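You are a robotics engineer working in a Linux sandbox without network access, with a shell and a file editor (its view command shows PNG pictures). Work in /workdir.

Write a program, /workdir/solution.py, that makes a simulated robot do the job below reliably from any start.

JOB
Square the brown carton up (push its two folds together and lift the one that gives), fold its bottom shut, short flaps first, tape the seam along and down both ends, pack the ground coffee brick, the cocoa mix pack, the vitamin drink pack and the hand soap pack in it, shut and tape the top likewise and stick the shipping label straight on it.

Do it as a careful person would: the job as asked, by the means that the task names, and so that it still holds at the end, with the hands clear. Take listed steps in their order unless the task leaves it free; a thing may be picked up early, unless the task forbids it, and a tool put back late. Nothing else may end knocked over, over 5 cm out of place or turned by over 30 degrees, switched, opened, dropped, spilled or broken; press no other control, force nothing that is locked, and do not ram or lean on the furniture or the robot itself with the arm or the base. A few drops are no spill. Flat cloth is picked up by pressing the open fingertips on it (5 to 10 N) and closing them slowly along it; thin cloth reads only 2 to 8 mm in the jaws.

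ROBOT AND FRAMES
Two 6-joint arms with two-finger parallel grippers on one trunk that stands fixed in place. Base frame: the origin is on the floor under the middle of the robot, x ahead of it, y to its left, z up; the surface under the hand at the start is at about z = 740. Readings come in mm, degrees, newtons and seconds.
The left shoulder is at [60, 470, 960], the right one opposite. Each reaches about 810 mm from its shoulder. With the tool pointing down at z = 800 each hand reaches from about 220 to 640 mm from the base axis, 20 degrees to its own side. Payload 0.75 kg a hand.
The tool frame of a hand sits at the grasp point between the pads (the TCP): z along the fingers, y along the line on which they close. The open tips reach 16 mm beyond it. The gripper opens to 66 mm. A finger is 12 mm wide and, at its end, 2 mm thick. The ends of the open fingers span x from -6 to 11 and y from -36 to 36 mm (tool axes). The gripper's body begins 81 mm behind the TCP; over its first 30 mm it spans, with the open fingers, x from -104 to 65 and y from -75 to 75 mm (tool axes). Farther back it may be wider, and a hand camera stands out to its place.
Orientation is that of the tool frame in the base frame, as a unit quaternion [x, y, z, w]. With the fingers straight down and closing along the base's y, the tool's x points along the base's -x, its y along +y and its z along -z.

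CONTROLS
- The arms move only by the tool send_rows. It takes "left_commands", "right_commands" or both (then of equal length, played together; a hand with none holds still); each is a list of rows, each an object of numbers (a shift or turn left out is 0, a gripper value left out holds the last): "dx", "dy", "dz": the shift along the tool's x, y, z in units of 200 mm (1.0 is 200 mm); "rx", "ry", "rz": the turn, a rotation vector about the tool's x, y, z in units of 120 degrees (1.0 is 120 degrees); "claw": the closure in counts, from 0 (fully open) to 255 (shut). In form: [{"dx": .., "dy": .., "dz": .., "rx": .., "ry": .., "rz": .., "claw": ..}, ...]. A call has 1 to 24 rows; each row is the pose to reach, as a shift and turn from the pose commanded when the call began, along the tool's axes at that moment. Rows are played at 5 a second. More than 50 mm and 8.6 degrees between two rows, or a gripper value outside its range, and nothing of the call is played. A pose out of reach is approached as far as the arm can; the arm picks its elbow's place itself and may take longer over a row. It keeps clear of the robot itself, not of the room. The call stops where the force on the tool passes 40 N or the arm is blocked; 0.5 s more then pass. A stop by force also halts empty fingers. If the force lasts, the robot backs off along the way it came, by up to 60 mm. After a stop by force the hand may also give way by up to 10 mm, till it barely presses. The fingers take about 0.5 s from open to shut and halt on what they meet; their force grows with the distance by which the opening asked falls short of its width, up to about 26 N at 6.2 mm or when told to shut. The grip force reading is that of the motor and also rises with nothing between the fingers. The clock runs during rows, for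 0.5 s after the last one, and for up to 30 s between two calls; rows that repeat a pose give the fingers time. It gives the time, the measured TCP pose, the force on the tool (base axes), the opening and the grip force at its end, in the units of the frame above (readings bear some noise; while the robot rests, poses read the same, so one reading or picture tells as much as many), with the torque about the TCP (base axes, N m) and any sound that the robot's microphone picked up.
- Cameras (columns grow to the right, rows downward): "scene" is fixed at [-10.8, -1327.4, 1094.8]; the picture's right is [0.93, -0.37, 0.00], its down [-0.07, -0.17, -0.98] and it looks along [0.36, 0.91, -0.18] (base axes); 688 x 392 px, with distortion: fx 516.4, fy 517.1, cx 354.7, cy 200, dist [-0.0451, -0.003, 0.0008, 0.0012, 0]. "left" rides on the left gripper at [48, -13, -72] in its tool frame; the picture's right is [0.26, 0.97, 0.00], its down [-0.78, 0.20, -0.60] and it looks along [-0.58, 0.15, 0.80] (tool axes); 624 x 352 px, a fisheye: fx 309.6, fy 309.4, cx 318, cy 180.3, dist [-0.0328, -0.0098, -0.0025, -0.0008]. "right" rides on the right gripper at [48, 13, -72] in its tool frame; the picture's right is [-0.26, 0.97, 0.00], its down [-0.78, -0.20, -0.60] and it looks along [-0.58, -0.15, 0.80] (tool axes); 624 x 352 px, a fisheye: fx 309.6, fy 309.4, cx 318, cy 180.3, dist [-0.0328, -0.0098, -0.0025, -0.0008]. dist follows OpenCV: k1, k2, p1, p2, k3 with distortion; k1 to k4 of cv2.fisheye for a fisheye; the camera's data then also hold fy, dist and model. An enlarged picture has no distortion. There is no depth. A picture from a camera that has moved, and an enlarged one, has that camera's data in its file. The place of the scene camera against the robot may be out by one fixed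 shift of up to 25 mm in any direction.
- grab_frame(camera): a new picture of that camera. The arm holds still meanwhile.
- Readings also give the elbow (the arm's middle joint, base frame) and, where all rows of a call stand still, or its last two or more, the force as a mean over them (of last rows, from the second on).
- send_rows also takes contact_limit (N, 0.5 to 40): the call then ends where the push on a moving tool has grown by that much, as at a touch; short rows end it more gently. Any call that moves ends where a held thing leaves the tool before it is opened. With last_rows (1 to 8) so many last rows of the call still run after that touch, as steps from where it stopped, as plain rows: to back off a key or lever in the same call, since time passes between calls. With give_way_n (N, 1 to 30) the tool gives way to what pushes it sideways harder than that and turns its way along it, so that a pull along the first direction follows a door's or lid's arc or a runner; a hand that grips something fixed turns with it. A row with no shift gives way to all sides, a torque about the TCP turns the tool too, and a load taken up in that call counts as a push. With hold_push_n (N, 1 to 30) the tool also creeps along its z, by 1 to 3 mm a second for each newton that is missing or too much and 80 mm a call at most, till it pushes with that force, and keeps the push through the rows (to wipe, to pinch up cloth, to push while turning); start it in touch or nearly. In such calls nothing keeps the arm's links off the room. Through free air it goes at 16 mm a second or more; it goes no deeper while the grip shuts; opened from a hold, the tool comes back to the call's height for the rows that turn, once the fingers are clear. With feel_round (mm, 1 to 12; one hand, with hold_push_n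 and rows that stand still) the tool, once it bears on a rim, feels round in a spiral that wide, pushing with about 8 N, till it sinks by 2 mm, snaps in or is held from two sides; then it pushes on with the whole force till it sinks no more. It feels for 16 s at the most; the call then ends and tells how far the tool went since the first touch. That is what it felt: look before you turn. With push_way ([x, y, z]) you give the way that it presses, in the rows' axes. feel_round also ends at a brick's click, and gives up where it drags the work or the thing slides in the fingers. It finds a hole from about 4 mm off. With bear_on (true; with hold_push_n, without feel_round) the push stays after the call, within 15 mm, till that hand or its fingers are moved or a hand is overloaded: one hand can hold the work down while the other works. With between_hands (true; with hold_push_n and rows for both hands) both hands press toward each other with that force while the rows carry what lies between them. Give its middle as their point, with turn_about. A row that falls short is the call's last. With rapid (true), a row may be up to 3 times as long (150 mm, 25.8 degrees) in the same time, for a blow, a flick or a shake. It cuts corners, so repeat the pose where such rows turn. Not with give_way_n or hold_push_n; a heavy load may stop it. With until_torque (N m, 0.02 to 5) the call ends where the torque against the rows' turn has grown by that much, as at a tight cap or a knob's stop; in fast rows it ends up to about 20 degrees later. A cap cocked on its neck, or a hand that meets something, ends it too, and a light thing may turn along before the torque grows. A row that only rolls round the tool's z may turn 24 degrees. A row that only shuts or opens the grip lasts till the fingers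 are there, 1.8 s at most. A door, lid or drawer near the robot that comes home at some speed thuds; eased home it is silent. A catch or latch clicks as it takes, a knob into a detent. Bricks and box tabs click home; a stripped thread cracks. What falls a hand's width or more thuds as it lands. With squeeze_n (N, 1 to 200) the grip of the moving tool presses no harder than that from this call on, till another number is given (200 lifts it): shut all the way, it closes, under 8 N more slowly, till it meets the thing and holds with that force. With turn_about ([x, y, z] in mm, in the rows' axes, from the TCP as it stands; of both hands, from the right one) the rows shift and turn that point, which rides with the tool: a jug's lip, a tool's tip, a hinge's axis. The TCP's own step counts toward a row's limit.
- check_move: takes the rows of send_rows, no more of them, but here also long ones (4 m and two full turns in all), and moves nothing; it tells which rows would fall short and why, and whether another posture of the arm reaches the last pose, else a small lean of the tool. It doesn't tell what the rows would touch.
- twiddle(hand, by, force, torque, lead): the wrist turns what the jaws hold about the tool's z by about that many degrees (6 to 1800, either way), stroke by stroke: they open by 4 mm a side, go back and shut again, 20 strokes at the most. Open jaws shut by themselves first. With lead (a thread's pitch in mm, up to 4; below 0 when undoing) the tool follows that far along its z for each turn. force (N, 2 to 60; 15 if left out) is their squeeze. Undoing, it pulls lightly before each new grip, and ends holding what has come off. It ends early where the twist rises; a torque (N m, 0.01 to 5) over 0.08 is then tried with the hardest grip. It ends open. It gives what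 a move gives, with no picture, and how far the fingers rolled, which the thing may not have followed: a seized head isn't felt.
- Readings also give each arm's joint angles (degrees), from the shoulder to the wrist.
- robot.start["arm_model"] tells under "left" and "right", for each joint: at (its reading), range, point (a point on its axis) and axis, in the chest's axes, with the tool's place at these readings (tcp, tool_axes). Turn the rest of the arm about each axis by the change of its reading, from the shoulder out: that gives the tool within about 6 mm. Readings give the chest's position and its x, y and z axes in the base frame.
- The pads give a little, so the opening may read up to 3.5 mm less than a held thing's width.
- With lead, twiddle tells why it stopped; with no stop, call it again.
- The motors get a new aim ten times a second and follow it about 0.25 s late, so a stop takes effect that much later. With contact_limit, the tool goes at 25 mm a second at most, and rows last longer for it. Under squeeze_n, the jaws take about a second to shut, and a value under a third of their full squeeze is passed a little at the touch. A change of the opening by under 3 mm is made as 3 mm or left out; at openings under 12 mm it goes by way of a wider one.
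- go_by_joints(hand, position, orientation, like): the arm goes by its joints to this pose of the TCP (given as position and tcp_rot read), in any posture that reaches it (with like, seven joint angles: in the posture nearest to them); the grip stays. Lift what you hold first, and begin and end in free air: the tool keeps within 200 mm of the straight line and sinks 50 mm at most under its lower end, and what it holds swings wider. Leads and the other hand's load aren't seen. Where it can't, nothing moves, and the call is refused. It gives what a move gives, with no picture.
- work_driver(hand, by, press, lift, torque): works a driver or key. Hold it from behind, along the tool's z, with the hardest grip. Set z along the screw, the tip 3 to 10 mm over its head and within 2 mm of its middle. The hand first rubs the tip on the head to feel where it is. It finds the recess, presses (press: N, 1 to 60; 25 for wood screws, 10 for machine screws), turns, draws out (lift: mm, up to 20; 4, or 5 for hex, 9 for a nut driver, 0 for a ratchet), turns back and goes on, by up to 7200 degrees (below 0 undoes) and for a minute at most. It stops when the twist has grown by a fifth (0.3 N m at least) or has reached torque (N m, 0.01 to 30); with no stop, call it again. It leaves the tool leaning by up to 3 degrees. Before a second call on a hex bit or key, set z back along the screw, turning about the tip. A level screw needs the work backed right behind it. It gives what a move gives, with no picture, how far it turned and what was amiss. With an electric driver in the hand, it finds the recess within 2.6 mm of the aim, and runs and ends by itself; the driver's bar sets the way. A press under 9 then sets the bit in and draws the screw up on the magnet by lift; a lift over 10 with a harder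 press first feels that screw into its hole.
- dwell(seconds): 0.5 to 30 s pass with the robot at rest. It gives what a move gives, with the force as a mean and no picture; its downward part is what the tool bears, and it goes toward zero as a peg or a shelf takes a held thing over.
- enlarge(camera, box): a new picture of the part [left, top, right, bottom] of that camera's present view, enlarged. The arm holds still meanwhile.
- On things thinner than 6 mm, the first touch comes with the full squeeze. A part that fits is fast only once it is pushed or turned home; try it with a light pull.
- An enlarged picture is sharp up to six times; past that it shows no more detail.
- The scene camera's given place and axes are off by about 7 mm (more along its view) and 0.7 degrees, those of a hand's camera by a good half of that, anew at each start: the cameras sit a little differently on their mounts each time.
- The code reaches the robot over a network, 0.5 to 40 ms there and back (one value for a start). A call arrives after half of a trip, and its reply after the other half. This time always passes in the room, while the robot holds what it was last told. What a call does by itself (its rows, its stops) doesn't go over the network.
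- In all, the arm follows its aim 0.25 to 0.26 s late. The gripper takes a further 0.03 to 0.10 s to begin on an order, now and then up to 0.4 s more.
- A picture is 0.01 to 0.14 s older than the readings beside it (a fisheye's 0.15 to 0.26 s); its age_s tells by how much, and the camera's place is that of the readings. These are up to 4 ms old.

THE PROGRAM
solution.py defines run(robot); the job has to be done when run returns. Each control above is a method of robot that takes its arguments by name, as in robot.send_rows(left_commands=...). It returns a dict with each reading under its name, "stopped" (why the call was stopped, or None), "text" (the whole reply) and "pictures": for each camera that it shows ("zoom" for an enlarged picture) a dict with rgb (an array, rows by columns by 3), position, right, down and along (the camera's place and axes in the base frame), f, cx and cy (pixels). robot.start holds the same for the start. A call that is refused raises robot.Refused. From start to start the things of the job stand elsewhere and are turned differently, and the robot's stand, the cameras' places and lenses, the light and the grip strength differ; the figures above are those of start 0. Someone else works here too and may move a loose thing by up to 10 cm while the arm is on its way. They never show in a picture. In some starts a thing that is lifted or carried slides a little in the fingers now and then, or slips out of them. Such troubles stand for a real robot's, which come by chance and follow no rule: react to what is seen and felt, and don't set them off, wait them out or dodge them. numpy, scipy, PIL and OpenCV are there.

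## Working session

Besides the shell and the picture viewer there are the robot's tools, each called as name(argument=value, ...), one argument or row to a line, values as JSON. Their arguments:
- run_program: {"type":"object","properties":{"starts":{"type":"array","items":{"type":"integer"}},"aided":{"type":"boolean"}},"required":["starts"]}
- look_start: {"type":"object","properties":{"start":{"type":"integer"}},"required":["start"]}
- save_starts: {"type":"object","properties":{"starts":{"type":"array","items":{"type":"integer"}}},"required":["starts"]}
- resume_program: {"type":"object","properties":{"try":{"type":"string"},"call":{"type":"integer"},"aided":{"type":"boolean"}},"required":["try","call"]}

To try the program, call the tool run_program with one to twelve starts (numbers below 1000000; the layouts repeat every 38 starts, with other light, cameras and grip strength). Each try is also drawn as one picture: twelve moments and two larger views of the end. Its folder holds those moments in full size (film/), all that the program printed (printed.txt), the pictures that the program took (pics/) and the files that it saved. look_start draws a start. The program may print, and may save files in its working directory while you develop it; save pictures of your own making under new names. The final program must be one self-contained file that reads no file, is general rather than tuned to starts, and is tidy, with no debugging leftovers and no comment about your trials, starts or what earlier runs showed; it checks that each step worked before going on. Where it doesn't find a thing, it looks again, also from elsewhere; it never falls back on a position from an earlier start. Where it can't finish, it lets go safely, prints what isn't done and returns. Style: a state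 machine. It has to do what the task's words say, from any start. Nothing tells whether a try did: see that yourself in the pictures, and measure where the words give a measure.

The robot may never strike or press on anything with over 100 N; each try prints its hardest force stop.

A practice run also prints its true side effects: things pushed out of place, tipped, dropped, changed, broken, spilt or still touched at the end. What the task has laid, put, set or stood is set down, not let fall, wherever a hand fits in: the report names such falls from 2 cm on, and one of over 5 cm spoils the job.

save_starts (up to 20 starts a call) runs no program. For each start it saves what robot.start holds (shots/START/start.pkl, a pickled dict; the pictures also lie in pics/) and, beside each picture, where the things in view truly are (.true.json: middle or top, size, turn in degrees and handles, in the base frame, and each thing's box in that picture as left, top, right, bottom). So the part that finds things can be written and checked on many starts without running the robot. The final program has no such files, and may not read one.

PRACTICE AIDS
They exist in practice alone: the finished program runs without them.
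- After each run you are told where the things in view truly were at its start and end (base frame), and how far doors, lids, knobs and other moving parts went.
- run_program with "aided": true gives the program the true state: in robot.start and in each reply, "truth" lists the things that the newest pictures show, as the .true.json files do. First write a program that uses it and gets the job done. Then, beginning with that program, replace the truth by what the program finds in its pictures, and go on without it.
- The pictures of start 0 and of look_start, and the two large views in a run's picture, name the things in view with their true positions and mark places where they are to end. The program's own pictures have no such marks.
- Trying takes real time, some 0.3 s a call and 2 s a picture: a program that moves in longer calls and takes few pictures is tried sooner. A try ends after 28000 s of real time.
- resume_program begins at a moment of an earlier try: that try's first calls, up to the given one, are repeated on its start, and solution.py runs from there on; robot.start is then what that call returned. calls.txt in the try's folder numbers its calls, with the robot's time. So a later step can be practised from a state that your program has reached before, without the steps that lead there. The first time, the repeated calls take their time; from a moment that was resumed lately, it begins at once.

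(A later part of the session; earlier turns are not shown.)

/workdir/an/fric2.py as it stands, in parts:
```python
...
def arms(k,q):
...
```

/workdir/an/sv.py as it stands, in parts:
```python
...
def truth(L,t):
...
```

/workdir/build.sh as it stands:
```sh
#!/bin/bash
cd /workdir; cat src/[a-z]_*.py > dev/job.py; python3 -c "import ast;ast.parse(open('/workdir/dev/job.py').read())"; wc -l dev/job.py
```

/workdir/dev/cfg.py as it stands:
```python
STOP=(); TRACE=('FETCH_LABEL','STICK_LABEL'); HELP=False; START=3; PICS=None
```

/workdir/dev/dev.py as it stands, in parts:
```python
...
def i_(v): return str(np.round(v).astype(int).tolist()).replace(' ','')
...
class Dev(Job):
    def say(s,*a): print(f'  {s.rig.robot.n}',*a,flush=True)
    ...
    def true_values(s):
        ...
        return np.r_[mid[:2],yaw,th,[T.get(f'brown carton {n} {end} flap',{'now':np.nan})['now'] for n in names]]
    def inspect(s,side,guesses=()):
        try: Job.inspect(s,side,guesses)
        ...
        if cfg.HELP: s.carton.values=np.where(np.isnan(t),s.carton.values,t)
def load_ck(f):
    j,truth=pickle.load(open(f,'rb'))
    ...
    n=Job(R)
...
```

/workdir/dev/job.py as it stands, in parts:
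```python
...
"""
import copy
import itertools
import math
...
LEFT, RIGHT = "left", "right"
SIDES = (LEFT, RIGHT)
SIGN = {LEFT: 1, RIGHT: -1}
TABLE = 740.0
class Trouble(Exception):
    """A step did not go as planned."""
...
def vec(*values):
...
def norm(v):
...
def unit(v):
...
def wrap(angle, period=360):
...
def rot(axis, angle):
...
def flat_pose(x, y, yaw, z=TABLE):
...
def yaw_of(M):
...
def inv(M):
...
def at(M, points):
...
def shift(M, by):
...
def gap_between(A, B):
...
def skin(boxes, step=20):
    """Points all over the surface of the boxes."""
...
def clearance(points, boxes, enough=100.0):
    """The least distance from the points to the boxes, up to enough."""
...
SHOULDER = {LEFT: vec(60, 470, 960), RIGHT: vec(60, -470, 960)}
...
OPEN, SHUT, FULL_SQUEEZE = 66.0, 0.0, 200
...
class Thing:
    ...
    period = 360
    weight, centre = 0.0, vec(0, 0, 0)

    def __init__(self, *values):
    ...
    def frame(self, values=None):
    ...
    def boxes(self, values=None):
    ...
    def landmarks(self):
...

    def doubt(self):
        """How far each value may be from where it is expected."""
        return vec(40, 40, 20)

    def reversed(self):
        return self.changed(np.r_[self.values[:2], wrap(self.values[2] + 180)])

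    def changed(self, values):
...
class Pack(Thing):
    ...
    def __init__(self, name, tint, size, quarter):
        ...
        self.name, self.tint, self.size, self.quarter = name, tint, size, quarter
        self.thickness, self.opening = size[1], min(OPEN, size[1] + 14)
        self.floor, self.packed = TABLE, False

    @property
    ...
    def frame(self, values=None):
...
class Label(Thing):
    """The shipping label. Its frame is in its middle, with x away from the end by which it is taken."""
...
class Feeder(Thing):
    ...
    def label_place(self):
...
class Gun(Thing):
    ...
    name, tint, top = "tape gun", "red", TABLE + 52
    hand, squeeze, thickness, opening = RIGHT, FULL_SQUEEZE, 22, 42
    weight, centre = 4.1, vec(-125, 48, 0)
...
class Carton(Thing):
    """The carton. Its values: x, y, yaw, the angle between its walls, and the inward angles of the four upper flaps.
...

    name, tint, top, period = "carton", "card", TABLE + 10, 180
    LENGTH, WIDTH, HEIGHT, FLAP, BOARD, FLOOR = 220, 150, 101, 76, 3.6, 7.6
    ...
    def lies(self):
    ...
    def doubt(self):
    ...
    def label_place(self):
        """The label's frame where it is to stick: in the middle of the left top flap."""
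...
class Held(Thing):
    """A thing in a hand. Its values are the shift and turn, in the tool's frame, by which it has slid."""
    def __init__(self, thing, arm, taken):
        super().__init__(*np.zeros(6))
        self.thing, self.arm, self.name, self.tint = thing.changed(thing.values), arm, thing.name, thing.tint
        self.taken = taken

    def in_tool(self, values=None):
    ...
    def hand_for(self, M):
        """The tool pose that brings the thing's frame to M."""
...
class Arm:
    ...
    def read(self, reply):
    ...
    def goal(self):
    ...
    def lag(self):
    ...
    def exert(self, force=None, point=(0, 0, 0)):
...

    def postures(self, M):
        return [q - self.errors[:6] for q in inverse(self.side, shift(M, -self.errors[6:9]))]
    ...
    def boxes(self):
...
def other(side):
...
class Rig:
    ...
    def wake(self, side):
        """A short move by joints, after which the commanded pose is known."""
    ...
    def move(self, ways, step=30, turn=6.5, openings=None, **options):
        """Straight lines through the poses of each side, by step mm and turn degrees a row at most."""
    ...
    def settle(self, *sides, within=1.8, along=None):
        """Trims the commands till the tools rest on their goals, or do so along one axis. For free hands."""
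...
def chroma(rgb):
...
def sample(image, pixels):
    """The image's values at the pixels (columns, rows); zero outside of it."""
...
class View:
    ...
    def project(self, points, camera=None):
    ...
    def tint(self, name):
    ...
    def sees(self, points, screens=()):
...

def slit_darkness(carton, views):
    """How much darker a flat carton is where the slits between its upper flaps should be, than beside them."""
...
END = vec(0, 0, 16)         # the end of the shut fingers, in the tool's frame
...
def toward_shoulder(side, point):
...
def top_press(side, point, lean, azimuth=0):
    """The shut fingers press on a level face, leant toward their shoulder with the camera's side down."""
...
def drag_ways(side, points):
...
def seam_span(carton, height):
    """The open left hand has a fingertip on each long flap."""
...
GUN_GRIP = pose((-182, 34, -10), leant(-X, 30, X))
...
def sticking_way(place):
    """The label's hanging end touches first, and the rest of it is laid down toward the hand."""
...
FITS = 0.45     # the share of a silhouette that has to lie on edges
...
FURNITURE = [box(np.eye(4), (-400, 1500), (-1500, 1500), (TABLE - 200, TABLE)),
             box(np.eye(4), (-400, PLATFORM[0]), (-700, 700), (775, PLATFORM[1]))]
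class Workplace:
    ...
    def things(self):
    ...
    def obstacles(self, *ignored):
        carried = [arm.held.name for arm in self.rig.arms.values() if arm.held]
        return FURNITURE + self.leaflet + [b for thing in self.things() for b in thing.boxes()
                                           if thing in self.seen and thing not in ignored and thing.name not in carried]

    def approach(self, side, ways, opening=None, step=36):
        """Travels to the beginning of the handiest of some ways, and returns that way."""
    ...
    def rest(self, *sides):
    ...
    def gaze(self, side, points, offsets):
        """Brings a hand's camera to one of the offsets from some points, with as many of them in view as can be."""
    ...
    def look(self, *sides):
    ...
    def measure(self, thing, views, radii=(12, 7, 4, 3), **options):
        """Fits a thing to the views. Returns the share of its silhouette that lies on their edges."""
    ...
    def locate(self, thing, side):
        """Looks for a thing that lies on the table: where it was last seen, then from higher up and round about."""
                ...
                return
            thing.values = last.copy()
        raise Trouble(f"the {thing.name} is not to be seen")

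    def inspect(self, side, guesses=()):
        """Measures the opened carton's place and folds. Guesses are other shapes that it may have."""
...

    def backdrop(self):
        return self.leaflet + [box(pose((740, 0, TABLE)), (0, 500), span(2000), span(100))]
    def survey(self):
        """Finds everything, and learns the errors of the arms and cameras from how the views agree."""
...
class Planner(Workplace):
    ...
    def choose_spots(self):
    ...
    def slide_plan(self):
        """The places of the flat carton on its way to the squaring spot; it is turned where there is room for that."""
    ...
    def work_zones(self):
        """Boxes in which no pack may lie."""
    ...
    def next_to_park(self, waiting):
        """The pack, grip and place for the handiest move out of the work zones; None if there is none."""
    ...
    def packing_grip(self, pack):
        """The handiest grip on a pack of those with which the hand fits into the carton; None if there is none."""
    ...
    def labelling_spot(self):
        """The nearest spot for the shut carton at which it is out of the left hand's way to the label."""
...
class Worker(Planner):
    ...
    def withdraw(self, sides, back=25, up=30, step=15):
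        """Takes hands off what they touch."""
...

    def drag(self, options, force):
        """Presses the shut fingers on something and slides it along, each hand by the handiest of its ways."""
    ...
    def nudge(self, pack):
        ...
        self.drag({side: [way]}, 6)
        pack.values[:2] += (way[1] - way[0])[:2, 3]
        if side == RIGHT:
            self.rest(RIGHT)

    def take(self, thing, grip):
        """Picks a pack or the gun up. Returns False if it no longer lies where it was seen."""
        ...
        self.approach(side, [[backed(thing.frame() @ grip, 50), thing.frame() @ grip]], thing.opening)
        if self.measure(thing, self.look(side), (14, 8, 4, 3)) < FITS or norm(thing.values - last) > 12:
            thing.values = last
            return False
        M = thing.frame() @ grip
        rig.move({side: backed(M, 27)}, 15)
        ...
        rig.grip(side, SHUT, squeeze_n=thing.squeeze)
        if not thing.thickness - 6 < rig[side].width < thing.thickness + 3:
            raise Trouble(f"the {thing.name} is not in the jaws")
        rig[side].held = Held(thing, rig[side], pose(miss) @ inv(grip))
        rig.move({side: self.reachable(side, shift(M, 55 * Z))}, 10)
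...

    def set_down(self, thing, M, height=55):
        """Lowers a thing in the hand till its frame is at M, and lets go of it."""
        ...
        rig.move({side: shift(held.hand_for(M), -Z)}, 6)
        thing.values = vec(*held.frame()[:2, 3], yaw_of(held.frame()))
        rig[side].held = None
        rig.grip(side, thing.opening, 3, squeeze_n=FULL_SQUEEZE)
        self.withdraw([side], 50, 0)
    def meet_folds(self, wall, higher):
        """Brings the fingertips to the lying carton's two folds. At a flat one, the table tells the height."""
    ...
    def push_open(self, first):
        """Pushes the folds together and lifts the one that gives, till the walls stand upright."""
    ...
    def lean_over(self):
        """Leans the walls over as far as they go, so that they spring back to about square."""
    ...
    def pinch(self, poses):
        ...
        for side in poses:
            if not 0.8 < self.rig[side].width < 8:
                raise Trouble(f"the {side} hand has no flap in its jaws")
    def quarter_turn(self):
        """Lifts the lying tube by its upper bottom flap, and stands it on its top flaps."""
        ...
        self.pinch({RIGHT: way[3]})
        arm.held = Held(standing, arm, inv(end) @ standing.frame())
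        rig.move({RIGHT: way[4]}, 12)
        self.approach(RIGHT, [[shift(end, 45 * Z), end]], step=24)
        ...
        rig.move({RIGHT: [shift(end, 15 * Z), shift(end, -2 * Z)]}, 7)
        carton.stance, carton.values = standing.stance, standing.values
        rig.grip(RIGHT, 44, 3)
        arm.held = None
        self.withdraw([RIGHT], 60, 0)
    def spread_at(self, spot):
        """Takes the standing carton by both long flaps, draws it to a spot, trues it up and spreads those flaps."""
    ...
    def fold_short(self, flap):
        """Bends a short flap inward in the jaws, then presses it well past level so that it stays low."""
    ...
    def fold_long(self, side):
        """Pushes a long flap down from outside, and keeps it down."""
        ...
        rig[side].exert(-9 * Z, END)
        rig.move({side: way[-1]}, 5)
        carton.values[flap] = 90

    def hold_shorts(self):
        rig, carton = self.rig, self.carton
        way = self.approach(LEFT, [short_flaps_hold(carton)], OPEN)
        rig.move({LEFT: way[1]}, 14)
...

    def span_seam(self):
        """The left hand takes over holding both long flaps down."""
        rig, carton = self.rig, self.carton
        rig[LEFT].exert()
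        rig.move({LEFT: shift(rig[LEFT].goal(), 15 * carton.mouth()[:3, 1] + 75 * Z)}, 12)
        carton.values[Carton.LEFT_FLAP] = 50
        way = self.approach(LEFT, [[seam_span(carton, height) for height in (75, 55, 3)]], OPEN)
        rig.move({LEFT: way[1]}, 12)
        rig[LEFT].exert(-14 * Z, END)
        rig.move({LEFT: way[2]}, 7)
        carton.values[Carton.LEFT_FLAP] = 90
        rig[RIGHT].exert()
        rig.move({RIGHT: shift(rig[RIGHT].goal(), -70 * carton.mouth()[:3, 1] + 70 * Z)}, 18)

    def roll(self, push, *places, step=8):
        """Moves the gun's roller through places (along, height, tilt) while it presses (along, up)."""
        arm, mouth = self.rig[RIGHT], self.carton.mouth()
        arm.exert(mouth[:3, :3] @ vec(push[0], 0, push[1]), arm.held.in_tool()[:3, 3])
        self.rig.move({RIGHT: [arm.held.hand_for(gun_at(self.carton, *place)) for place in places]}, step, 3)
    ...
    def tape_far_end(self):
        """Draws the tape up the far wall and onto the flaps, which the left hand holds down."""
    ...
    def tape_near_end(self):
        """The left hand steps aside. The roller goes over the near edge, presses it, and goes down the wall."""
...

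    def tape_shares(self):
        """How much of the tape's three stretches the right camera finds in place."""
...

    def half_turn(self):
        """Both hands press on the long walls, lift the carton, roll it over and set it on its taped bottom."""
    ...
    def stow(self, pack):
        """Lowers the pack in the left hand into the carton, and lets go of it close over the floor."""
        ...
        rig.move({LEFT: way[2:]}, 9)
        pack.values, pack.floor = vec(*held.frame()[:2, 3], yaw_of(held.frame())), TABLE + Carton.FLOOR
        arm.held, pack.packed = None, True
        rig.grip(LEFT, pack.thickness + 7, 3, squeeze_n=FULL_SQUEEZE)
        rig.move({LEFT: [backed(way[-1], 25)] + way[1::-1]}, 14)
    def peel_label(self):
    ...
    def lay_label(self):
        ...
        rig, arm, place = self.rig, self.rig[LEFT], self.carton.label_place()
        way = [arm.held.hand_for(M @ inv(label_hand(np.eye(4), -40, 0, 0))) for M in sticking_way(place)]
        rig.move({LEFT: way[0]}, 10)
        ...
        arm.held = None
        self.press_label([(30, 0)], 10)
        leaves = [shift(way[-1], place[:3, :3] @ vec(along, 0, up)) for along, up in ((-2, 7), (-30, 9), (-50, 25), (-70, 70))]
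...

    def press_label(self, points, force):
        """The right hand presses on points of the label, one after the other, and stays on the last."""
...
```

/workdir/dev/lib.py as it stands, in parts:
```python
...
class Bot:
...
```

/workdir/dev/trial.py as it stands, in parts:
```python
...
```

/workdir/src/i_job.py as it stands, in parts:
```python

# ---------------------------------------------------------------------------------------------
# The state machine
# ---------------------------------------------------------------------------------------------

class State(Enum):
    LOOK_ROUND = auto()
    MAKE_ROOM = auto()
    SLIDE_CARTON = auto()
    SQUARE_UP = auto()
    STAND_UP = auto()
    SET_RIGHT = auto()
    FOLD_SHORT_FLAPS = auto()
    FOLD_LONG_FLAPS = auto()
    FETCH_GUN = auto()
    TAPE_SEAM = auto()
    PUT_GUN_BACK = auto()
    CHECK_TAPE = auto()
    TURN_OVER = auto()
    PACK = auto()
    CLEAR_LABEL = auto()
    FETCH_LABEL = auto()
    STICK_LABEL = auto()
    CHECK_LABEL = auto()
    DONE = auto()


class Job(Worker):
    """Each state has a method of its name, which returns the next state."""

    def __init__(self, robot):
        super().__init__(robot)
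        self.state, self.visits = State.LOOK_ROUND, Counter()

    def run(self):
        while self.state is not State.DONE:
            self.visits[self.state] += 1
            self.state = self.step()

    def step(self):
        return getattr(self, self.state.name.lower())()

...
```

View /workdir/pics/s.png

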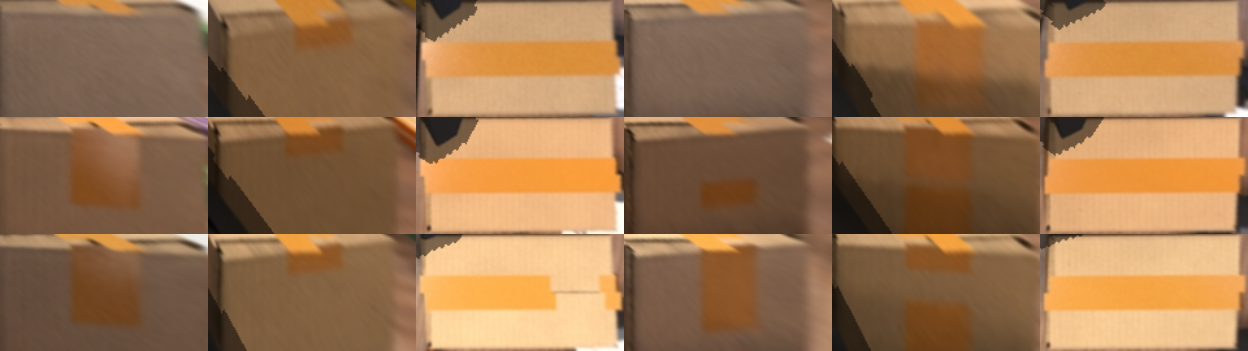

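```bash
cd /workdir; python3 - <<'P'
import sys; sys.path.insert(0,'an'); from sub import *
# ---- things
sub('b','''        self.floor, self.packed = TABLE, False
''','''        self.floor, self.moves = TABLE, 0

    def packed(self):
        return self.floor > TABLE
''')
sub('b','''        self.thing, self.arm, self.name, self.tint = thing.changed(thing.values), arm, thing.name, thing.tint
        self.taken = taken
''','''        self.thing, self.arm, self.taken, self.name, self.tint = thing, arm, taken, thing.name, thing.tint
''')
sub('b','''    def doubt(self):
        return vec(8, 2, 8, 3, 10, 3)''','''    def doubt(self):
        return vec(8, 2, 8, 3, 10, 3)

    def release(self):
        """The thing stays where it is now."""
        self.thing.values[:3] = *self.frame()[:2, 3], yaw_of(self.frame())
        self.arm.held = None''')
# ---- sight
sub('d','''def slit_darkness(''','''def search(thing, views):
    """The thing's values with the place, anywhere near its last one, at which its silhouette best covers its tint."""
    shifts = range(-140, 141, 20)
    spots = thing.values[:3] + np.array(list(itertools.product(shifts, shifts, range(-48, 49, 12))))
    corners = at(inv(thing.frame()), thing.landmarks())
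    points, cover = np.array([at(flat_pose(*spot), corners) for spot in spots]), np.zeros(len(spots))
    for view in views:
        gains = ((2 * view.tint(thing.tint) - 1) * view.free)[::4, ::4]
        for i, pixels in enumerate((view.project(points) / 4).round().astype(np.int32)):
            cover[i] += (gains * cv2.fillConvexPoly(np.zeros(gains.shape, np.uint8), cv2.convexHull(pixels), 1)).sum()
    return np.r_[spots[cover.argmax()], thing.values[3:]]


def tape_shows(view, points, across):
    """Whether both halves of the tape show at each of these points of its track: more orange or glossier than the card."""
    beside = (-50, -40, 40, 50)
    colours = sample(view.rgb, view.project(points[:, None] + np.outer((-15, -9, 9, 15, *beside), across)))
    orange, light = chroma(colours)[1], np.log(colours[..., 0] + 4)
    gains = np.maximum(orange[:, :4] - np.median(orange[:, 4:], 1)[:, None], light[:, :4] - light[:, 4:].max(1)[:, None])
    print("   gains", np.round(gains.reshape(-1, 2, 2).max(2).min(1) * 100).astype(int)) #DEV
    return (gains.reshape(-1, 2, 2).max(2) > 0.08).all(1)


def slit_darkness(''')
# ---- workplace
cut('f','    def inspect(self','    def backdrop(self','''    def inspect(self, *guesses):
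        """Measures the opened carton's place and folds from two sides. Guesses are other shapes that it may have."""
        carton, results = self.carton, []
        home = toward_shoulder(RIGHT, carton.mouth()[:3, 3])
        for distance, slants in ((390, (0.7, 0.5)), (450, (0.3, 0.5, 1))):
            views = []
            for asides in ((20, 35), (-20, -35)):
                self.gaze(RIGHT, carton.landmarks(), [distance * unit(Z + slant * rot(Z, aside) @ home)
                                                      for aside in asides for slant in slants])
                views += self.look(RIGHT)
            for moved in (False, True):
                for shape in (carton, *guesses):
                    twin = shape.changed(search(shape, views) if moved else shape.values)
                    results.append((self.measure(twin, views, (30, 20, 12, 7, 4, 3), plain=0.15), twin))
                share, twin = max(results, key=lambda result: result[0])
                if share > (FITS if moved else FITS + 0.15):
                    carton.values, carton.stance = twin.values, twin.stance
                    self.share = share #DEV
                    return
        raise Trouble("the carton is not to be seen as it should be")

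    def tape_gaps(self):
        """The stretches of the tape's track on which the right camera finds a gap."""
        carton, gaps = self.carton, []
        stretches = {"far end": ([(114, 0, z) for z in (-10, -27, -43)], ((80, 120), [-190], (40, 90, 140))),
                     "near end": ([(-114, 0, z) for z in (-10, -27, -43)], ((-90, -140), [-170], (90, 140, 190))),
                     "seam": ([(along, 0, 2) for along in range(-99, 100, 18)], ((-60, 0), (-100, -160), [300]))}
        for name, (track, offsets) in stretches.items():
            mouth, twin = carton.mouth(), carton.changed(carton.values)
            face = np.concatenate([at(mouth, np.add(track, (0, aside, 0))) for aside in (-55, 0, 55)])
            self.gaze(RIGHT, face, [mouth[:3, :3] @ offset for offset in itertools.product(*offsets)])
            views = self.look(RIGHT)
            self.measure(twin, views, plain=0.15)
            if not tape_shows(views[0], at(twin.mouth(), track), mouth[:3, 1]).all():
                gaps.append(name)
        return gaps

    def look_inside(self):
        """Notes which packs show on the open carton's floor."""
        carton = self.carton
        floor = at(carton.frame(), list(itertools.product(range(-100, 101, 5), range(-65, 66, 5), [40])))
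        self.gaze(RIGHT, floor[::13], [vec(x, y, 320) for x in (0, -30) for y in (0, -30)])
        view = self.look(RIGHT)[0]
        pixels = view.project(floor[view.sees(floor, carton.boxes())])
        print("   inside", [round(25 * sample(view.tint(pack.tint), pixels).sum() / pack.size[0] / pack.size[1], 2) for pack in self.packs]) #DEV
        for pack in self.packs:
            inside = 25 * sample(view.tint(pack.tint), pixels).sum() > 0.2 * pack.size[0] * pack.size[1]
            if inside != pack.packed():
                self.seen.discard(pack)
            pack.floor = TABLE + Carton.FLOOR * inside

''')
sub('f','''        carried = [arm.held.name for arm in self.rig.arms.values() if arm.held]
        return FURNITURE + self.leaflet + [b for thing in self.things() for b in thing.boxes()
                                           if thing in self.seen and thing not in ignored and thing.name not in carried]
''','''        ignored += tuple(arm.held.thing for arm in self.rig.arms.values() if arm.held)
        return FURNITURE + self.leaflet + [b for thing in self.things() if thing in self.seen and thing not in ignored
                                           for b in thing.boxes()]
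''')
# ---- skills
sub('h','''        thing.values = vec(*held.frame()[:2, 3], yaw_of(held.frame()))
        rig[side].held = None
''','''        held.release()
''')
sub('h','''        arm.held = Held(standing, arm, inv(end) @ standing.frame())
''','''        carton.stance, carton.values = standing.stance, standing.values
        arm.held = Held(carton, arm, inv(end) @ carton.frame())
''')
sub('h','''        carton.stance, carton.values = standing.stance, standing.values
        rig.grip(RIGHT, 44, 3)
''','''        rig.grip(RIGHT, 44, 3)
''')
sub('h','''        pack.values, pack.floor = vec(*held.frame()[:2, 3], yaw_of(held.frame())), TABLE + Carton.FLOOR
        arm.held, pack.packed = None, True
''','''        held.release()
        pack.floor = TABLE + Carton.FLOOR
''')
cut('h','    def tape_shares(self','    def half_turn(self','')
sub('h','''        rig.move({side: way[-1]}, 5)
        carton.values[flap] = 90
''','''        rig.move({side: way[-1]}, 5)
        print("   lag", side, rig[side].lag().round()) #DEV
        if rig[side].lag()[2] > 14:
            raise Trouble(f"the {side} long flap does not go down")
        carton.values[flap] = 90
''')
cut('h','    def span_seam(self','    def roll(self','''    def span_seam(self):
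        """The left hand holds both long flaps down."""
        rig, carton = self.rig, self.carton
        way = self.approach(LEFT, [[seam_span(carton, height) for height in (75, 55, 3)]], OPEN)
        rig.move({LEFT: way[1]}, 12)
        rig[LEFT].exert(-14 * Z, END)
        rig.move({LEFT: way[2]}, 7)
        print("   lag span", rig[LEFT].lag().round()) #DEV
        if rig[LEFT].lag()[2] > 12:
            raise Trouble("the long flaps do not go down")
        carton.values[Carton.FAR:] = 90

    def leave_flap(self, side):
        self.rig[side].exert()
        aside = (15 if side == LEFT else -70) * self.carton.mouth()[:3, 1]
        self.rig.move({side: shift(self.rig[side].goal(), aside + 75 * Z)}, 14)

''')
sub('h','''    def drag(self, options, force):''','''    def free_hand(self, side):
        """After trouble: takes a hand out of the work. It keeps only a pack, the gun or the label."""
        arm = self.rig[side]
        held = arm.held
        arm.exert()
        if held and arm.width < held.thing.thickness - 6:
            held.release()
            self.seen.discard(held.thing)
        elif held and held.thing is self.carton:
            self.rig.move({side: shift(arm.goal(), (TABLE - skin(held.boxes(), 500)[:, 2].min()) * Z)}, 10)
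            held.release()
        if not arm.held:
            self.rig.grip(side, arm.width + 20, 3, squeeze_n=FULL_SQUEEZE)
        if clearance(skin(arm.boxes()), self.obstacles()[1:] + self.rig[other(side)].boxes()) < 40 or arm.goal()[2, 3] < TABLE + 80:
            self.withdraw([side], *((0, 110) if arm.held else (55, 30)), step=10)

    def drag(self, options, force):''')
sub('b','''    weight, centre = 0.0, vec(0, 0, 0)
''','''    weight, centre, thickness = 0.0, vec(0, 0, 0), 0.0
''')
open('src/i_job.py','w').write('''

# ---------------------------------------------------------------------------------------------
# The state machine
# ---------------------------------------------------------------------------------------------

class State(Enum):
    LOOK_ROUND = auto()
    MAKE_ROOM = auto()
    SLIDE_CARTON = auto()
    SQUARE_UP = auto()
    CHECK_SQUARE = auto()
    STAND_UP = auto()
    SPREAD_FLAPS = auto()
    FOLD_SHORT_FLAPS = auto()
    FOLD_LONG_FLAPS = auto()
    FETCH_GUN = auto()
    TAPE_SEAM = auto()
    PUT_GUN_BACK = auto()
    CHECK_TAPE = auto()
    TURN_OVER = auto()
    CHECK_TURN = auto()
    PACK = auto()
    CLEAR_WAY = auto()
    FETCH_LABEL = auto()
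    STICK_LABEL = auto()
    PRESS_LABEL = auto()
    RECOVER = auto()
    GIVE_UP = auto()
    DONE = auto()


# Where the job is taken up again after trouble, if not in the state that had it.
FALLBACK = {State.SQUARE_UP: State.CHECK_SQUARE, State.STAND_UP: State.CHECK_SQUARE,
            State.FOLD_LONG_FLAPS: State.FOLD_SHORT_FLAPS, State.FETCH_GUN: State.CHECK_TAPE,
            State.TAPE_SEAM: State.PUT_GUN_BACK, State.TURN_OVER: State.CHECK_TURN, State.FETCH_LABEL: State.CLEAR_WAY}
MOST_TROUBLES, MOST_VISITS, MOST_TAPE_PASSES = 5, 30, 4
END_UP = {"upturned": "bottom", "upright": "top"}


class Job(Worker):
    """Each state has a method of its name, which returns the next state."""

    def __init__(self, robot):
        super().__init__(robot)
        self.state = self.resume = State.LOOK_ROUND
        self.visits, self.troubles, self.passes = Counter(), Counter(), Counter()
        self.gun_place = None
        self.undone = ["squaring the carton up", "taping the bottom", *(f"packing the {pack.name}" for pack in self.packs),
                       "taping the top", "sticking the label on"]

    def run(self):
        while self.state is not State.DONE:
            self.visits[self.state] += 1
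            try:
                if self.visits[self.state] > MOST_VISITS:
                    self.state = State.GIVE_UP
                self.state = self.step()
            except Trouble as trouble:
                print(f"{self.state.name}: {trouble}")
                self.troubles[self.state] += 1
                if self.state is not State.RECOVER:
                    self.resume = FALLBACK.get(self.state, self.state)
                self.state = State.RECOVER if self.troubles[self.state] < MOST_TROUBLES else State.GIVE_UP
        print("Not done: " + ", ".join(self.undone) if self.undone else "The job is done.")

    def step(self):
        return getattr(self, self.state.name.lower())()

    def tick_off(self, task):
        self.undone = [other_task for other_task in self.undone if other_task != task]

    def recover(self):
        for side in (RIGHT, LEFT):
            self.free_hand(side)
        held = self.rig[LEFT].held
        if held and held.thing in self.packs:
            self.set_down(held.thing, held.thing.frame())
        self.rest(*(side for side in SIDES if not self.rig[side].held))
        return self.resume

    def give_up(self):
        for side in (RIGHT, LEFT):
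            with contextlib.suppress(Trouble):
                self.free_hand(side)
                held = self.rig[side].held
                if held and held.thing in self.things():
                    self.set_down(held.thing, self.gun_place if held.thing is self.gun else held.thing.frame())
                self.rest(side)
        return State.DONE

    def look_round(self):
        for side in SIDES:
            self.rig.wake(side)
        self.survey()
        self.choose_spots()
        self.rest(RIGHT)
        return State.MAKE_ROOM

    def make_room(self):
        """Parks the packs that lie where the carton is to be worked on."""
        for pack in set(self.packs) - self.seen:
            self.locate(pack, LEFT)
        zones = self.work_zones()
        waiting = [pack for pack in self.packs if pack.moves < 1 and clearance(skin(pack.boxes(), 15), zones) < -6]
        if not waiting:
            self.rest(LEFT)
            return State.SLIDE_CARTON
        pack, grip, spot = self.next_to_park(waiting) or (waiting[0], None, None)
        if grip is None:
            self.nudge(pack)
        elif self.take(pack, grip):
            self.set_down(pack, pack.frame(spot))
            pack.moves += 1
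        return State.MAKE_ROOM

    def slide_carton(self):
        """Slides the flat carton to the squaring spot: one hand shifts it, two hands turn it."""
        carton = self.carton
        self.locate(carton, RIGHT)
        stages = self.slide_plan()
        middle = carton.middle()
        if len(stages) == 2 and norm(stages[1].values[:2] - carton.values[:2]) < 15:
            return State.SQUARE_UP
        if len(stages) == 2 or norm(stages[1].middle() - middle) > 35:
            self.drag({RIGHT: drag_ways(RIGHT, [at(stage.frame(), (10, 0, 8)) for stage in stages[:2]])}, 8)
            carton.values = stages[1].values
        else:
            stages = stages[:-1][:6]
            across = rot(Z, -wrap(stages[-1].values[2] - carton.values[2]) / 2) @ Y
            points = {side: at(inv(carton.frame()), (middle + SIGN[side] * 95 * across) * (1, 1, 0) + (TABLE + 8) * Z)
                      for side in SIDES}
            self.drag({side: drag_ways(side, [at(stage.frame(), points[side]) for stage in stages]) for side in SIDES}, 8)
            carton.values = stages[-1].values
            self.rest(LEFT)
        return State.SLIDE_CARTON

    def square_up(self):
        carton = self.carton
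        wall = 2 if carton.stance == "flat" else carton.values[Carton.WALL]
        self.meet_folds(wall, (0, -1, 1)[(self.visits[self.state] - 1) % 3])
        self.push_open(wall)
        self.lean_over()
        return State.CHECK_SQUARE

    def check_square(self):
        carton = self.carton
        spot = carton.values[:3] if carton.lies() else self.squaring_spot
        self.inspect(*(carton.moved(spot, stance, wall, [0] * 4)
                       for stance, wall in (("tube", 84), ("tube", 55), ("tube", 28), ("flat", 2))))
        self.seen.add(carton)
        if carton.stance == "flat":
            return State.SLIDE_CARTON
        if carton.lies() and carton.values[Carton.WALL] < 68:
            return State.SQUARE_UP
        self.tick_off("squaring the carton up")
        return State.STAND_UP if carton.lies() else State.SPREAD_FLAPS

    def stand_up(self):
        self.quarter_turn()
        return State.CHECK_SQUARE

    def spread_flaps(self):
        """Draws the standing carton to where it is to be packed or shut, and spreads its long flaps."""
        self.inspect()
        packing = self.carton.stance == "upright" and not all(pack.packed() for pack in self.packs)
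        self.spread_at(self.packing_spot if packing else self.closing_spot)
        self.rest(LEFT)
        return State.PACK if packing else State.FOLD_SHORT_FLAPS

    def fold_short_flaps(self):
        carton = self.carton
        self.inspect(*(carton.moved(carton.values[:3], flaps=(80, 80, left, 48)) for left in (-32, 48)
                       if carton.values[Carton.RIGHT_FLAP] > 0))
        for flap in (Carton.FAR, Carton.NEAR):
            if carton.values[flap] < 50:
                self.fold_short(flap)
                return State.FOLD_SHORT_FLAPS
        return State.FOLD_LONG_FLAPS

    def fold_long_flaps(self):
        carton = self.carton
        self.rest(RIGHT)
        shorts_free = carton.values[Carton.LEFT_FLAP] < 20
        if shorts_free:
            self.hold_shorts()
        self.fold_long(RIGHT)
        if shorts_free:
            self.withdraw([LEFT], 90, 15)
        self.fold_long(LEFT)
        self.leave_flap(LEFT)
        carton.values[Carton.LEFT_FLAP] = 50
        self.span_seam()
        self.leave_flap(RIGHT)
        return State.FETCH_GUN

    def fetch_gun(self):
        self.inspect()
        self.take_gun()
        self.gun_place = self.gun.frame()
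        return State.TAPE_SEAM

    def tape_seam(self):
        self.passes[self.carton.stance] += 1
        self.tape_far_end()
        self.tape_near_end()
        self.rest(LEFT)
        return State.PUT_GUN_BACK

    def put_gun_back(self):
        if not self.rig[RIGHT].held:
            self.take_gun()
        self.rig[RIGHT].held.values[:] = 0
        self.set_down(self.gun, self.gun_place)
        self.locate(self.gun, RIGHT)
        if np.less(gap_between(self.gun.frame(), self.gun_place), (20, 10)).all():
            return State.CHECK_TAPE
        return State.PUT_GUN_BACK

    def check_tape(self):
        """Goes on if the tape is whole. If not, the seam is taped again."""
        carton = self.carton
        self.inspect(carton.moved(carton.values[:3], flaps=(80, 80, 48, 48)))
        if max(carton.values[Carton.LEFT_FLAP:]) < 75:
            return State.FOLD_LONG_FLAPS
        carton.values[Carton.FAR:] = 90
        gaps = self.tape_gaps()
        if not gaps:
            self.tick_off(f"taping the {END_UP[carton.stance]}")
        elif self.passes[carton.stance] < MOST_TAPE_PASSES:
            print("The tape has a gap at the " + " and the ".join(gaps))
            self.rest(RIGHT)
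            self.span_seam()
            return State.FETCH_GUN
        return State.TURN_OVER if carton.stance == "upturned" else State.CLEAR_WAY

    def turn_over(self):
        self.half_turn()
        self.rest(LEFT)
        return State.CHECK_TURN

    def check_turn(self):
        carton = self.carton
        self.inspect(*(carton.moved(carton.values[:3], stance, flaps=[angle] * 4)
                       for stance, angle in (("upright", 0), ("upturned", 90)) if stance != carton.stance))
        return State.SPREAD_FLAPS if carton.stance == "upright" else State.TURN_OVER

    def pack(self):
        self.inspect()
        self.look_inside()
        self.rest(RIGHT)
        for pack in self.packs:
            if pack.packed():
                self.tick_off(f"packing the {pack.name}")
                continue
            if pack not in self.seen:
                self.locate(pack, LEFT)
            grip = self.packing_grip(pack)
            if grip is None:
                self.nudge(pack)
            elif self.take(pack, grip):
                self.stow(pack)
            self.rest(LEFT)
            return State.PACK
        return State.SPREAD_FLAPS

    def clear_way(self):
        """Draws the carton aside if it stands in the left hand's way to the label."""
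        carton = self.carton
        self.inspect()
        self.rest(RIGHT)
        self.locate(self.feeder, LEFT)
        spot = self.labelling_spot()
        if norm(spot - carton.values[:3]) < 1 or self.visits[self.state] > 3:
            return State.FETCH_LABEL
        self.rest(LEFT)
        self.drag({RIGHT: [[top_press(RIGHT, at(stage.mouth(), 2 * Z), 10) for stage in (carton, carton.moved(spot))]]}, 12)
        carton.values[:3] = spot
        return State.CLEAR_WAY

    def fetch_label(self):
        self.peel_label()
        return State.STICK_LABEL

    def stick_label(self):
        arm = self.rig[LEFT]
        if not arm.held:
            return State.PRESS_LABEL
        self.approach(LEFT, [sticking_way(self.carton.label_place())], step=24)
        self.rig.settle(LEFT)
        for height in (230, 300):
            self.gaze(RIGHT, arm.held.landmarks(), [vec(x, y, height) for x in (0, 50, 100) for y in (-40, -90)])
            views = self.look(RIGHT)
            arm.held.values[:] = 0
            if self.measure(arm.held, views, (20, 12, 7, 4, 3)) > FITS:
                self.measure(self.carton, views, plain=0.15)
                self.lay_label()
                self.rest(LEFT)
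                return State.PRESS_LABEL
        arm.held, self.feeder.has_label = None, True
        self.rest(LEFT)
        return State.CLEAR_WAY

    def press_label(self):
        """Presses the label on all over, and checks that it lies straight."""
        carton = self.carton
        self.dab_label([(along, across) for along in (38, 0, -38) for across in (-20, 20)], 8)
        self.withdraw([RIGHT], 0, 40)
        self.inspect()
        label = Label(carton.label_place())
        self.gaze(RIGHT, label.landmarks(), [vec(x, y, 260) for x in (0, -50, 50) for y in (-40, -90)])
        found = self.measure(label, self.look(RIGHT), (20, 12, 7, 4, 3)) > FITS
        if found and np.less(gap_between(label.frame(), carton.label_place()), (15, 5)).all():
            self.tick_off("sticking the label on")
        self.rest(RIGHT)
        return State.DONE


def run(robot):
    Job(robot).run()
''')
sub('a','import copy\n','import contextlib\nimport copy\n')
sub('h','self.press_label([(30, 0)], 10)','self.dab_label([(30, 0)], 10)')
sub('h','def press_label(self, points, force):','def dab_label(self, points, force):')
sub('h','''        way = [arm.held.hand_for(M @''','''        arm.held.values *= (1, 0, 1, 0, 1, 0)
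        way = [arm.held.hand_for(M @''')
sub('h','''        pack.values[:2] += (way[1] - way[0])[:2, 3]
''','''        pack.values[:2] += (way[1] - way[0])[:2, 3]
        self.seen.discard(pack)
''')
sub('h','''            thing.values = last
            return False
''','''            thing.values = last
            self.seen.discard(thing)
            return False
''')
sub('h','''        if not thing.thickness - 6 < rig[side].width < thing.thickness + 3:
''','''        if not thing.thickness - 6 < rig[side].width < thing.thickness + 3:
            self.seen.discard(thing)
''')
sub('h','''    def set_down(self, thing''','''    def take_gun(self):
        for _ in range(3):
            self.locate(self.gun, RIGHT)
            if self.take(self.gun, GUN_GRIP):
                return
        raise Trouble("the tape gun is not where it was seen")

    def set_down(self, thing''')
P
./build.sh; grep -n "seen" src/*.py | cut -c1-170
```

```text
2502 dev/job.py
src/d_sight.py:284:    """A map of the level plane at this height: how much each cell has the tint, and by how many views it is seen."""
src/d_sight.py:355:        seen = view.sees(points).reshape(len(along), -1).all(0)
src/d_sight.py:356:        if seen.sum() > 5:
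src/d_sight.py:357:            profile = sample(view.rgb, view.project(points)).mean(1).reshape(len(along), -1)[:, seen].mean(1)
src/f_job.py:34:        self.leaflet, self.seen = [], set()
src/f_job.py:41:        return FURNITURE + self.leaflet + [b for thing in self.things() if thing in self.seen and thing not in ignored
src/f_job.py:82:        screens = [b for o in self.things() if o.name != thing.name and o in self.seen for b in o.boxes()]
src/f_job.py:88:        """Looks for a thing that lies on the table: where it was last seen, then from higher up and round about."""
src/f_job.py:100:                self.seen.add(thing)
src/f_job.py:103:        raise Trouble(f"the {thing.name} is not to be seen")
src/f_job.py:124:        raise Trouble("the carton is not to be seen as it should be")
src/f_job.py:153:                self.seen.discard(pack)
src/f_job.py:168:            raise Trouble("the carton is not to be seen")
src/f_job.py:172:        self.seen, taken = {carton}, self.backdrop()
src/f_job.py:175:                self.seen.add(thing)
src/f_job.py:178:        fit(views, [thing for thing in self.things() if thing in self.seen - {self.gun}], (12, 8, 5, 3, 3), calibrate=True)
src/f_job.py:181:            if thing not in self.seen:
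src/f_job.py:183:            if thing not in self.seen or thing is self.gun:
src/h_skills.py:27:            self.seen.discard(held.thing)
src/h_skills.py:54:        self.seen.discard(pack)
src/h_skills.py:59:        """Picks a pack or the gun up. Returns False if it no longer lies where it was seen."""
src/h_skills.py:64:            self.seen.discard(thing)
src/h_skills.py:73:            self.seen.discard(thing)
src/h_skills.py:84:        raise Trouble("the tape gun is not where it was seen")
src/h_skills.py:299:        raise Trouble("the gun's roller is not to be seen")
src/i_job.py:102:        for pack in set(self.packs) - self.seen:
src/i_job.py:151:        self.seen.add(carton)
src/i_job.py:256:            if pack not in self.seen:
```

```bash
cd /workdir; python3 - <<'P'
import sys,re; sys.path.insert(0,'an'); from sub import *
sub('b','''    weight, centre, thickness = 0.0, vec(0, 0, 0), 0.0

    def __init__(self, *values):
        self.values = vec(*values)
''','''    weight, centre = 0.0, vec(0, 0, 0)
    grasp = (-1, 8)     # between what the jaws read while they hold it

    def __init__(self, *values):
        self.values = vec(*values)
        self.sure = False   # whether it lies where its values say
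''')
sub('b','''        self.thickness, self.opening = size[1], min(OPEN, size[1] + 14)
''','''        self.grasp, self.opening = (size[1] - 6, size[1] + 3), min(OPEN, size[1] + 14)
''')
sub('b','hand, squeeze, thickness, opening = RIGHT, FULL_SQUEEZE, 22, 42','hand, squeeze, grasp, opening = RIGHT, FULL_SQUEEZE, (16, 25), 42')
sub('b','''name, tint, top, period = "carton", "card", TABLE + 10, 180''','''name, tint, top, period, grasp = "carton", "card", TABLE + 10, 180, (0.8, 8)''')
sub('c','''    def postures(self, M):''','''    def grasps(self, thing):
        return thing.grasp[0] < self.width < thing.grasp[1]

    def postures(self, M):''')
sub('h','''        if held and arm.width < held.thing.thickness - 6:
            held.release()
            self.seen.discard(held.thing)
''','''        if held and arm.width < held.thing.grasp[0]:
            held.release()
''')
sub('h','''        pack.values[:2] += (way[1] - way[0])[:2, 3]
        self.seen.discard(pack)
''','''        pack.values[:2] += (way[1] - way[0])[:2, 3]
        pack.sure = False
''')
sub('h','''        if self.measure(thing, self.look(side), (14, 8, 4, 3)) < FITS or norm(thing.values - last) > 12:
            thing.values = last
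            self.seen.discard(thing)
''','''        thing.sure = False
        if self.measure(thing, self.look(side), (14, 8, 4, 3)) < FITS or norm(thing.values - last) > 12:
            thing.values = last
''')
sub('h','''        if not thing.thickness - 6 < rig[side].width < thing.thickness + 3:
            self.seen.discard(thing)
''','''        if not rig[side].grasps(thing):
''')
sub('h','if not 0.8 < self.rig[side].width < 8:','if not self.rig[side].grasps(self.carton):')
sub('h','pack.thickness + 7','pack.size[1] + 7')
cut('h','    def take_gun(self','    def set_down(self','')
sub('f','''        self.leaflet, self.seen = [], set()

    def things(self):
        return [self.carton, self.gun, self.feeder] + self.packs
''','''        self.leaflet, self.seen = [], set()

    def things(self):
        return [self.carton, self.gun, self.feeder] + [pack for pack in self.packs if not pack.packed()]
''')
sub('f','''                self.seen.add(thing)
                return
''','''                self.seen.add(thing)
                thing.sure = True
                return
''')
sub('f','''            if inside != pack.packed():
                self.seen.discard(pack)
''','')
sub('f','''            if thing not in self.seen:
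                thing.values[:2] = SHOULDER[side][:2] + (400, -200 if side == LEFT else -100)
            if thing not in self.seen or thing is self.gun:
''','''            thing.sure = thing in self.seen
            if not thing.sure:
                thing.values[:2] = SHOULDER[side][:2] + (400, -200 if side == LEFT else -100)
            if not thing.sure or thing is self.gun:
''')
sub('f','''                    results.append((self.measure(twin, views, (30, 20, 12, 7, 4, 3), plain=0.15), twin))
''','''                    share = self.measure(twin, views, (30, 20, 12, 7, 4, 3), plain=0.15)
                    results.append((share - 0.05 * (shape is not carton), twin))
''')
sub('i','''        for pack in set(self.packs) - self.seen:
            self.locate(pack, LEFT)
''','''        for pack in self.packs:
            if not pack.sure:
                self.locate(pack, LEFT)
''')
sub('i','            if pack not in self.seen:\n','            if not pack.sure:\n')
sub('i','        self.seen.add(carton)\n','')
sub('i','State.FETCH_GUN: State.CHECK_TAPE','State.FETCH_GUN: State.PUT_GUN_BACK')
sub('i','''        self.choose_spots()
''','''        self.gun_place = self.gun.frame()
        self.choose_spots()
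''')
sub('i','''        self.take_gun()
        self.gun_place = self.gun.frame()
        return State.TAPE_SEAM
''','''        self.locate(self.gun, RIGHT)
        self.gun_place = self.gun.frame()
        return State.TAPE_SEAM if self.take(self.gun, GUN_GRIP) else State.FETCH_GUN
''')
cut('i','    def put_gun_back(self','    def check_tape(self','''    def put_gun_back(self):
        if self.rig[RIGHT].held:
            self.rig[RIGHT].held.values[:] = 0
            self.set_down(self.gun, self.gun_place)
        self.locate(self.gun, RIGHT)
        if np.less(gap_between(self.gun.frame(), self.gun_place), (25, 15)).all():
            return State.CHECK_TAPE
        self.take(self.gun, GUN_GRIP)
        return State.PUT_GUN_BACK

''')
s=open('dev/dev.py').read()
a=s.index('    def inspect(s,side'); b=s.index('def load_ck')
s=s[:a]+'''    def inspect(s,*guesses):
        Job.inspect(s,*guesses); t=s.true_values(); e=np.nan_to_num(s.carton.values-t); e[2]=wrap(e[2],180)
        s.say('insp %.2f'%s.share,s.carton.stance[:5],i_(s.carton.values),'err',i_(e),'' if s.rig.robot.truth['brown carton']['tilt'] in (0,90) else 'tilt %s'%s.rig.robot.truth['brown carton']['tilt'])
'''+s[b:]
open('dev/dev.py','w').write(s)
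P
./build.sh; mkdir -p old; for d in runs/0[0-7]* runs/08[0-9]*; do [ -d $d/ck ] && mv $d/ck $d/ck_old; done; echo "STOP=(); TRACE=(); HELP=False; START=3; PICS=None" > dev/cfg.py; python3 -m pyflakes dev/job.py; nproc; free -g | head -2; df -h /workdir | tail -1
```

```text
2500 dev/job.py
2
               total        used        free      shared  buff/cache   available
Mem:               3           0           3           0           0           3
/dev/vda        252G  2.9G   79G   4% /
python3.13: No module named pyflakes
```

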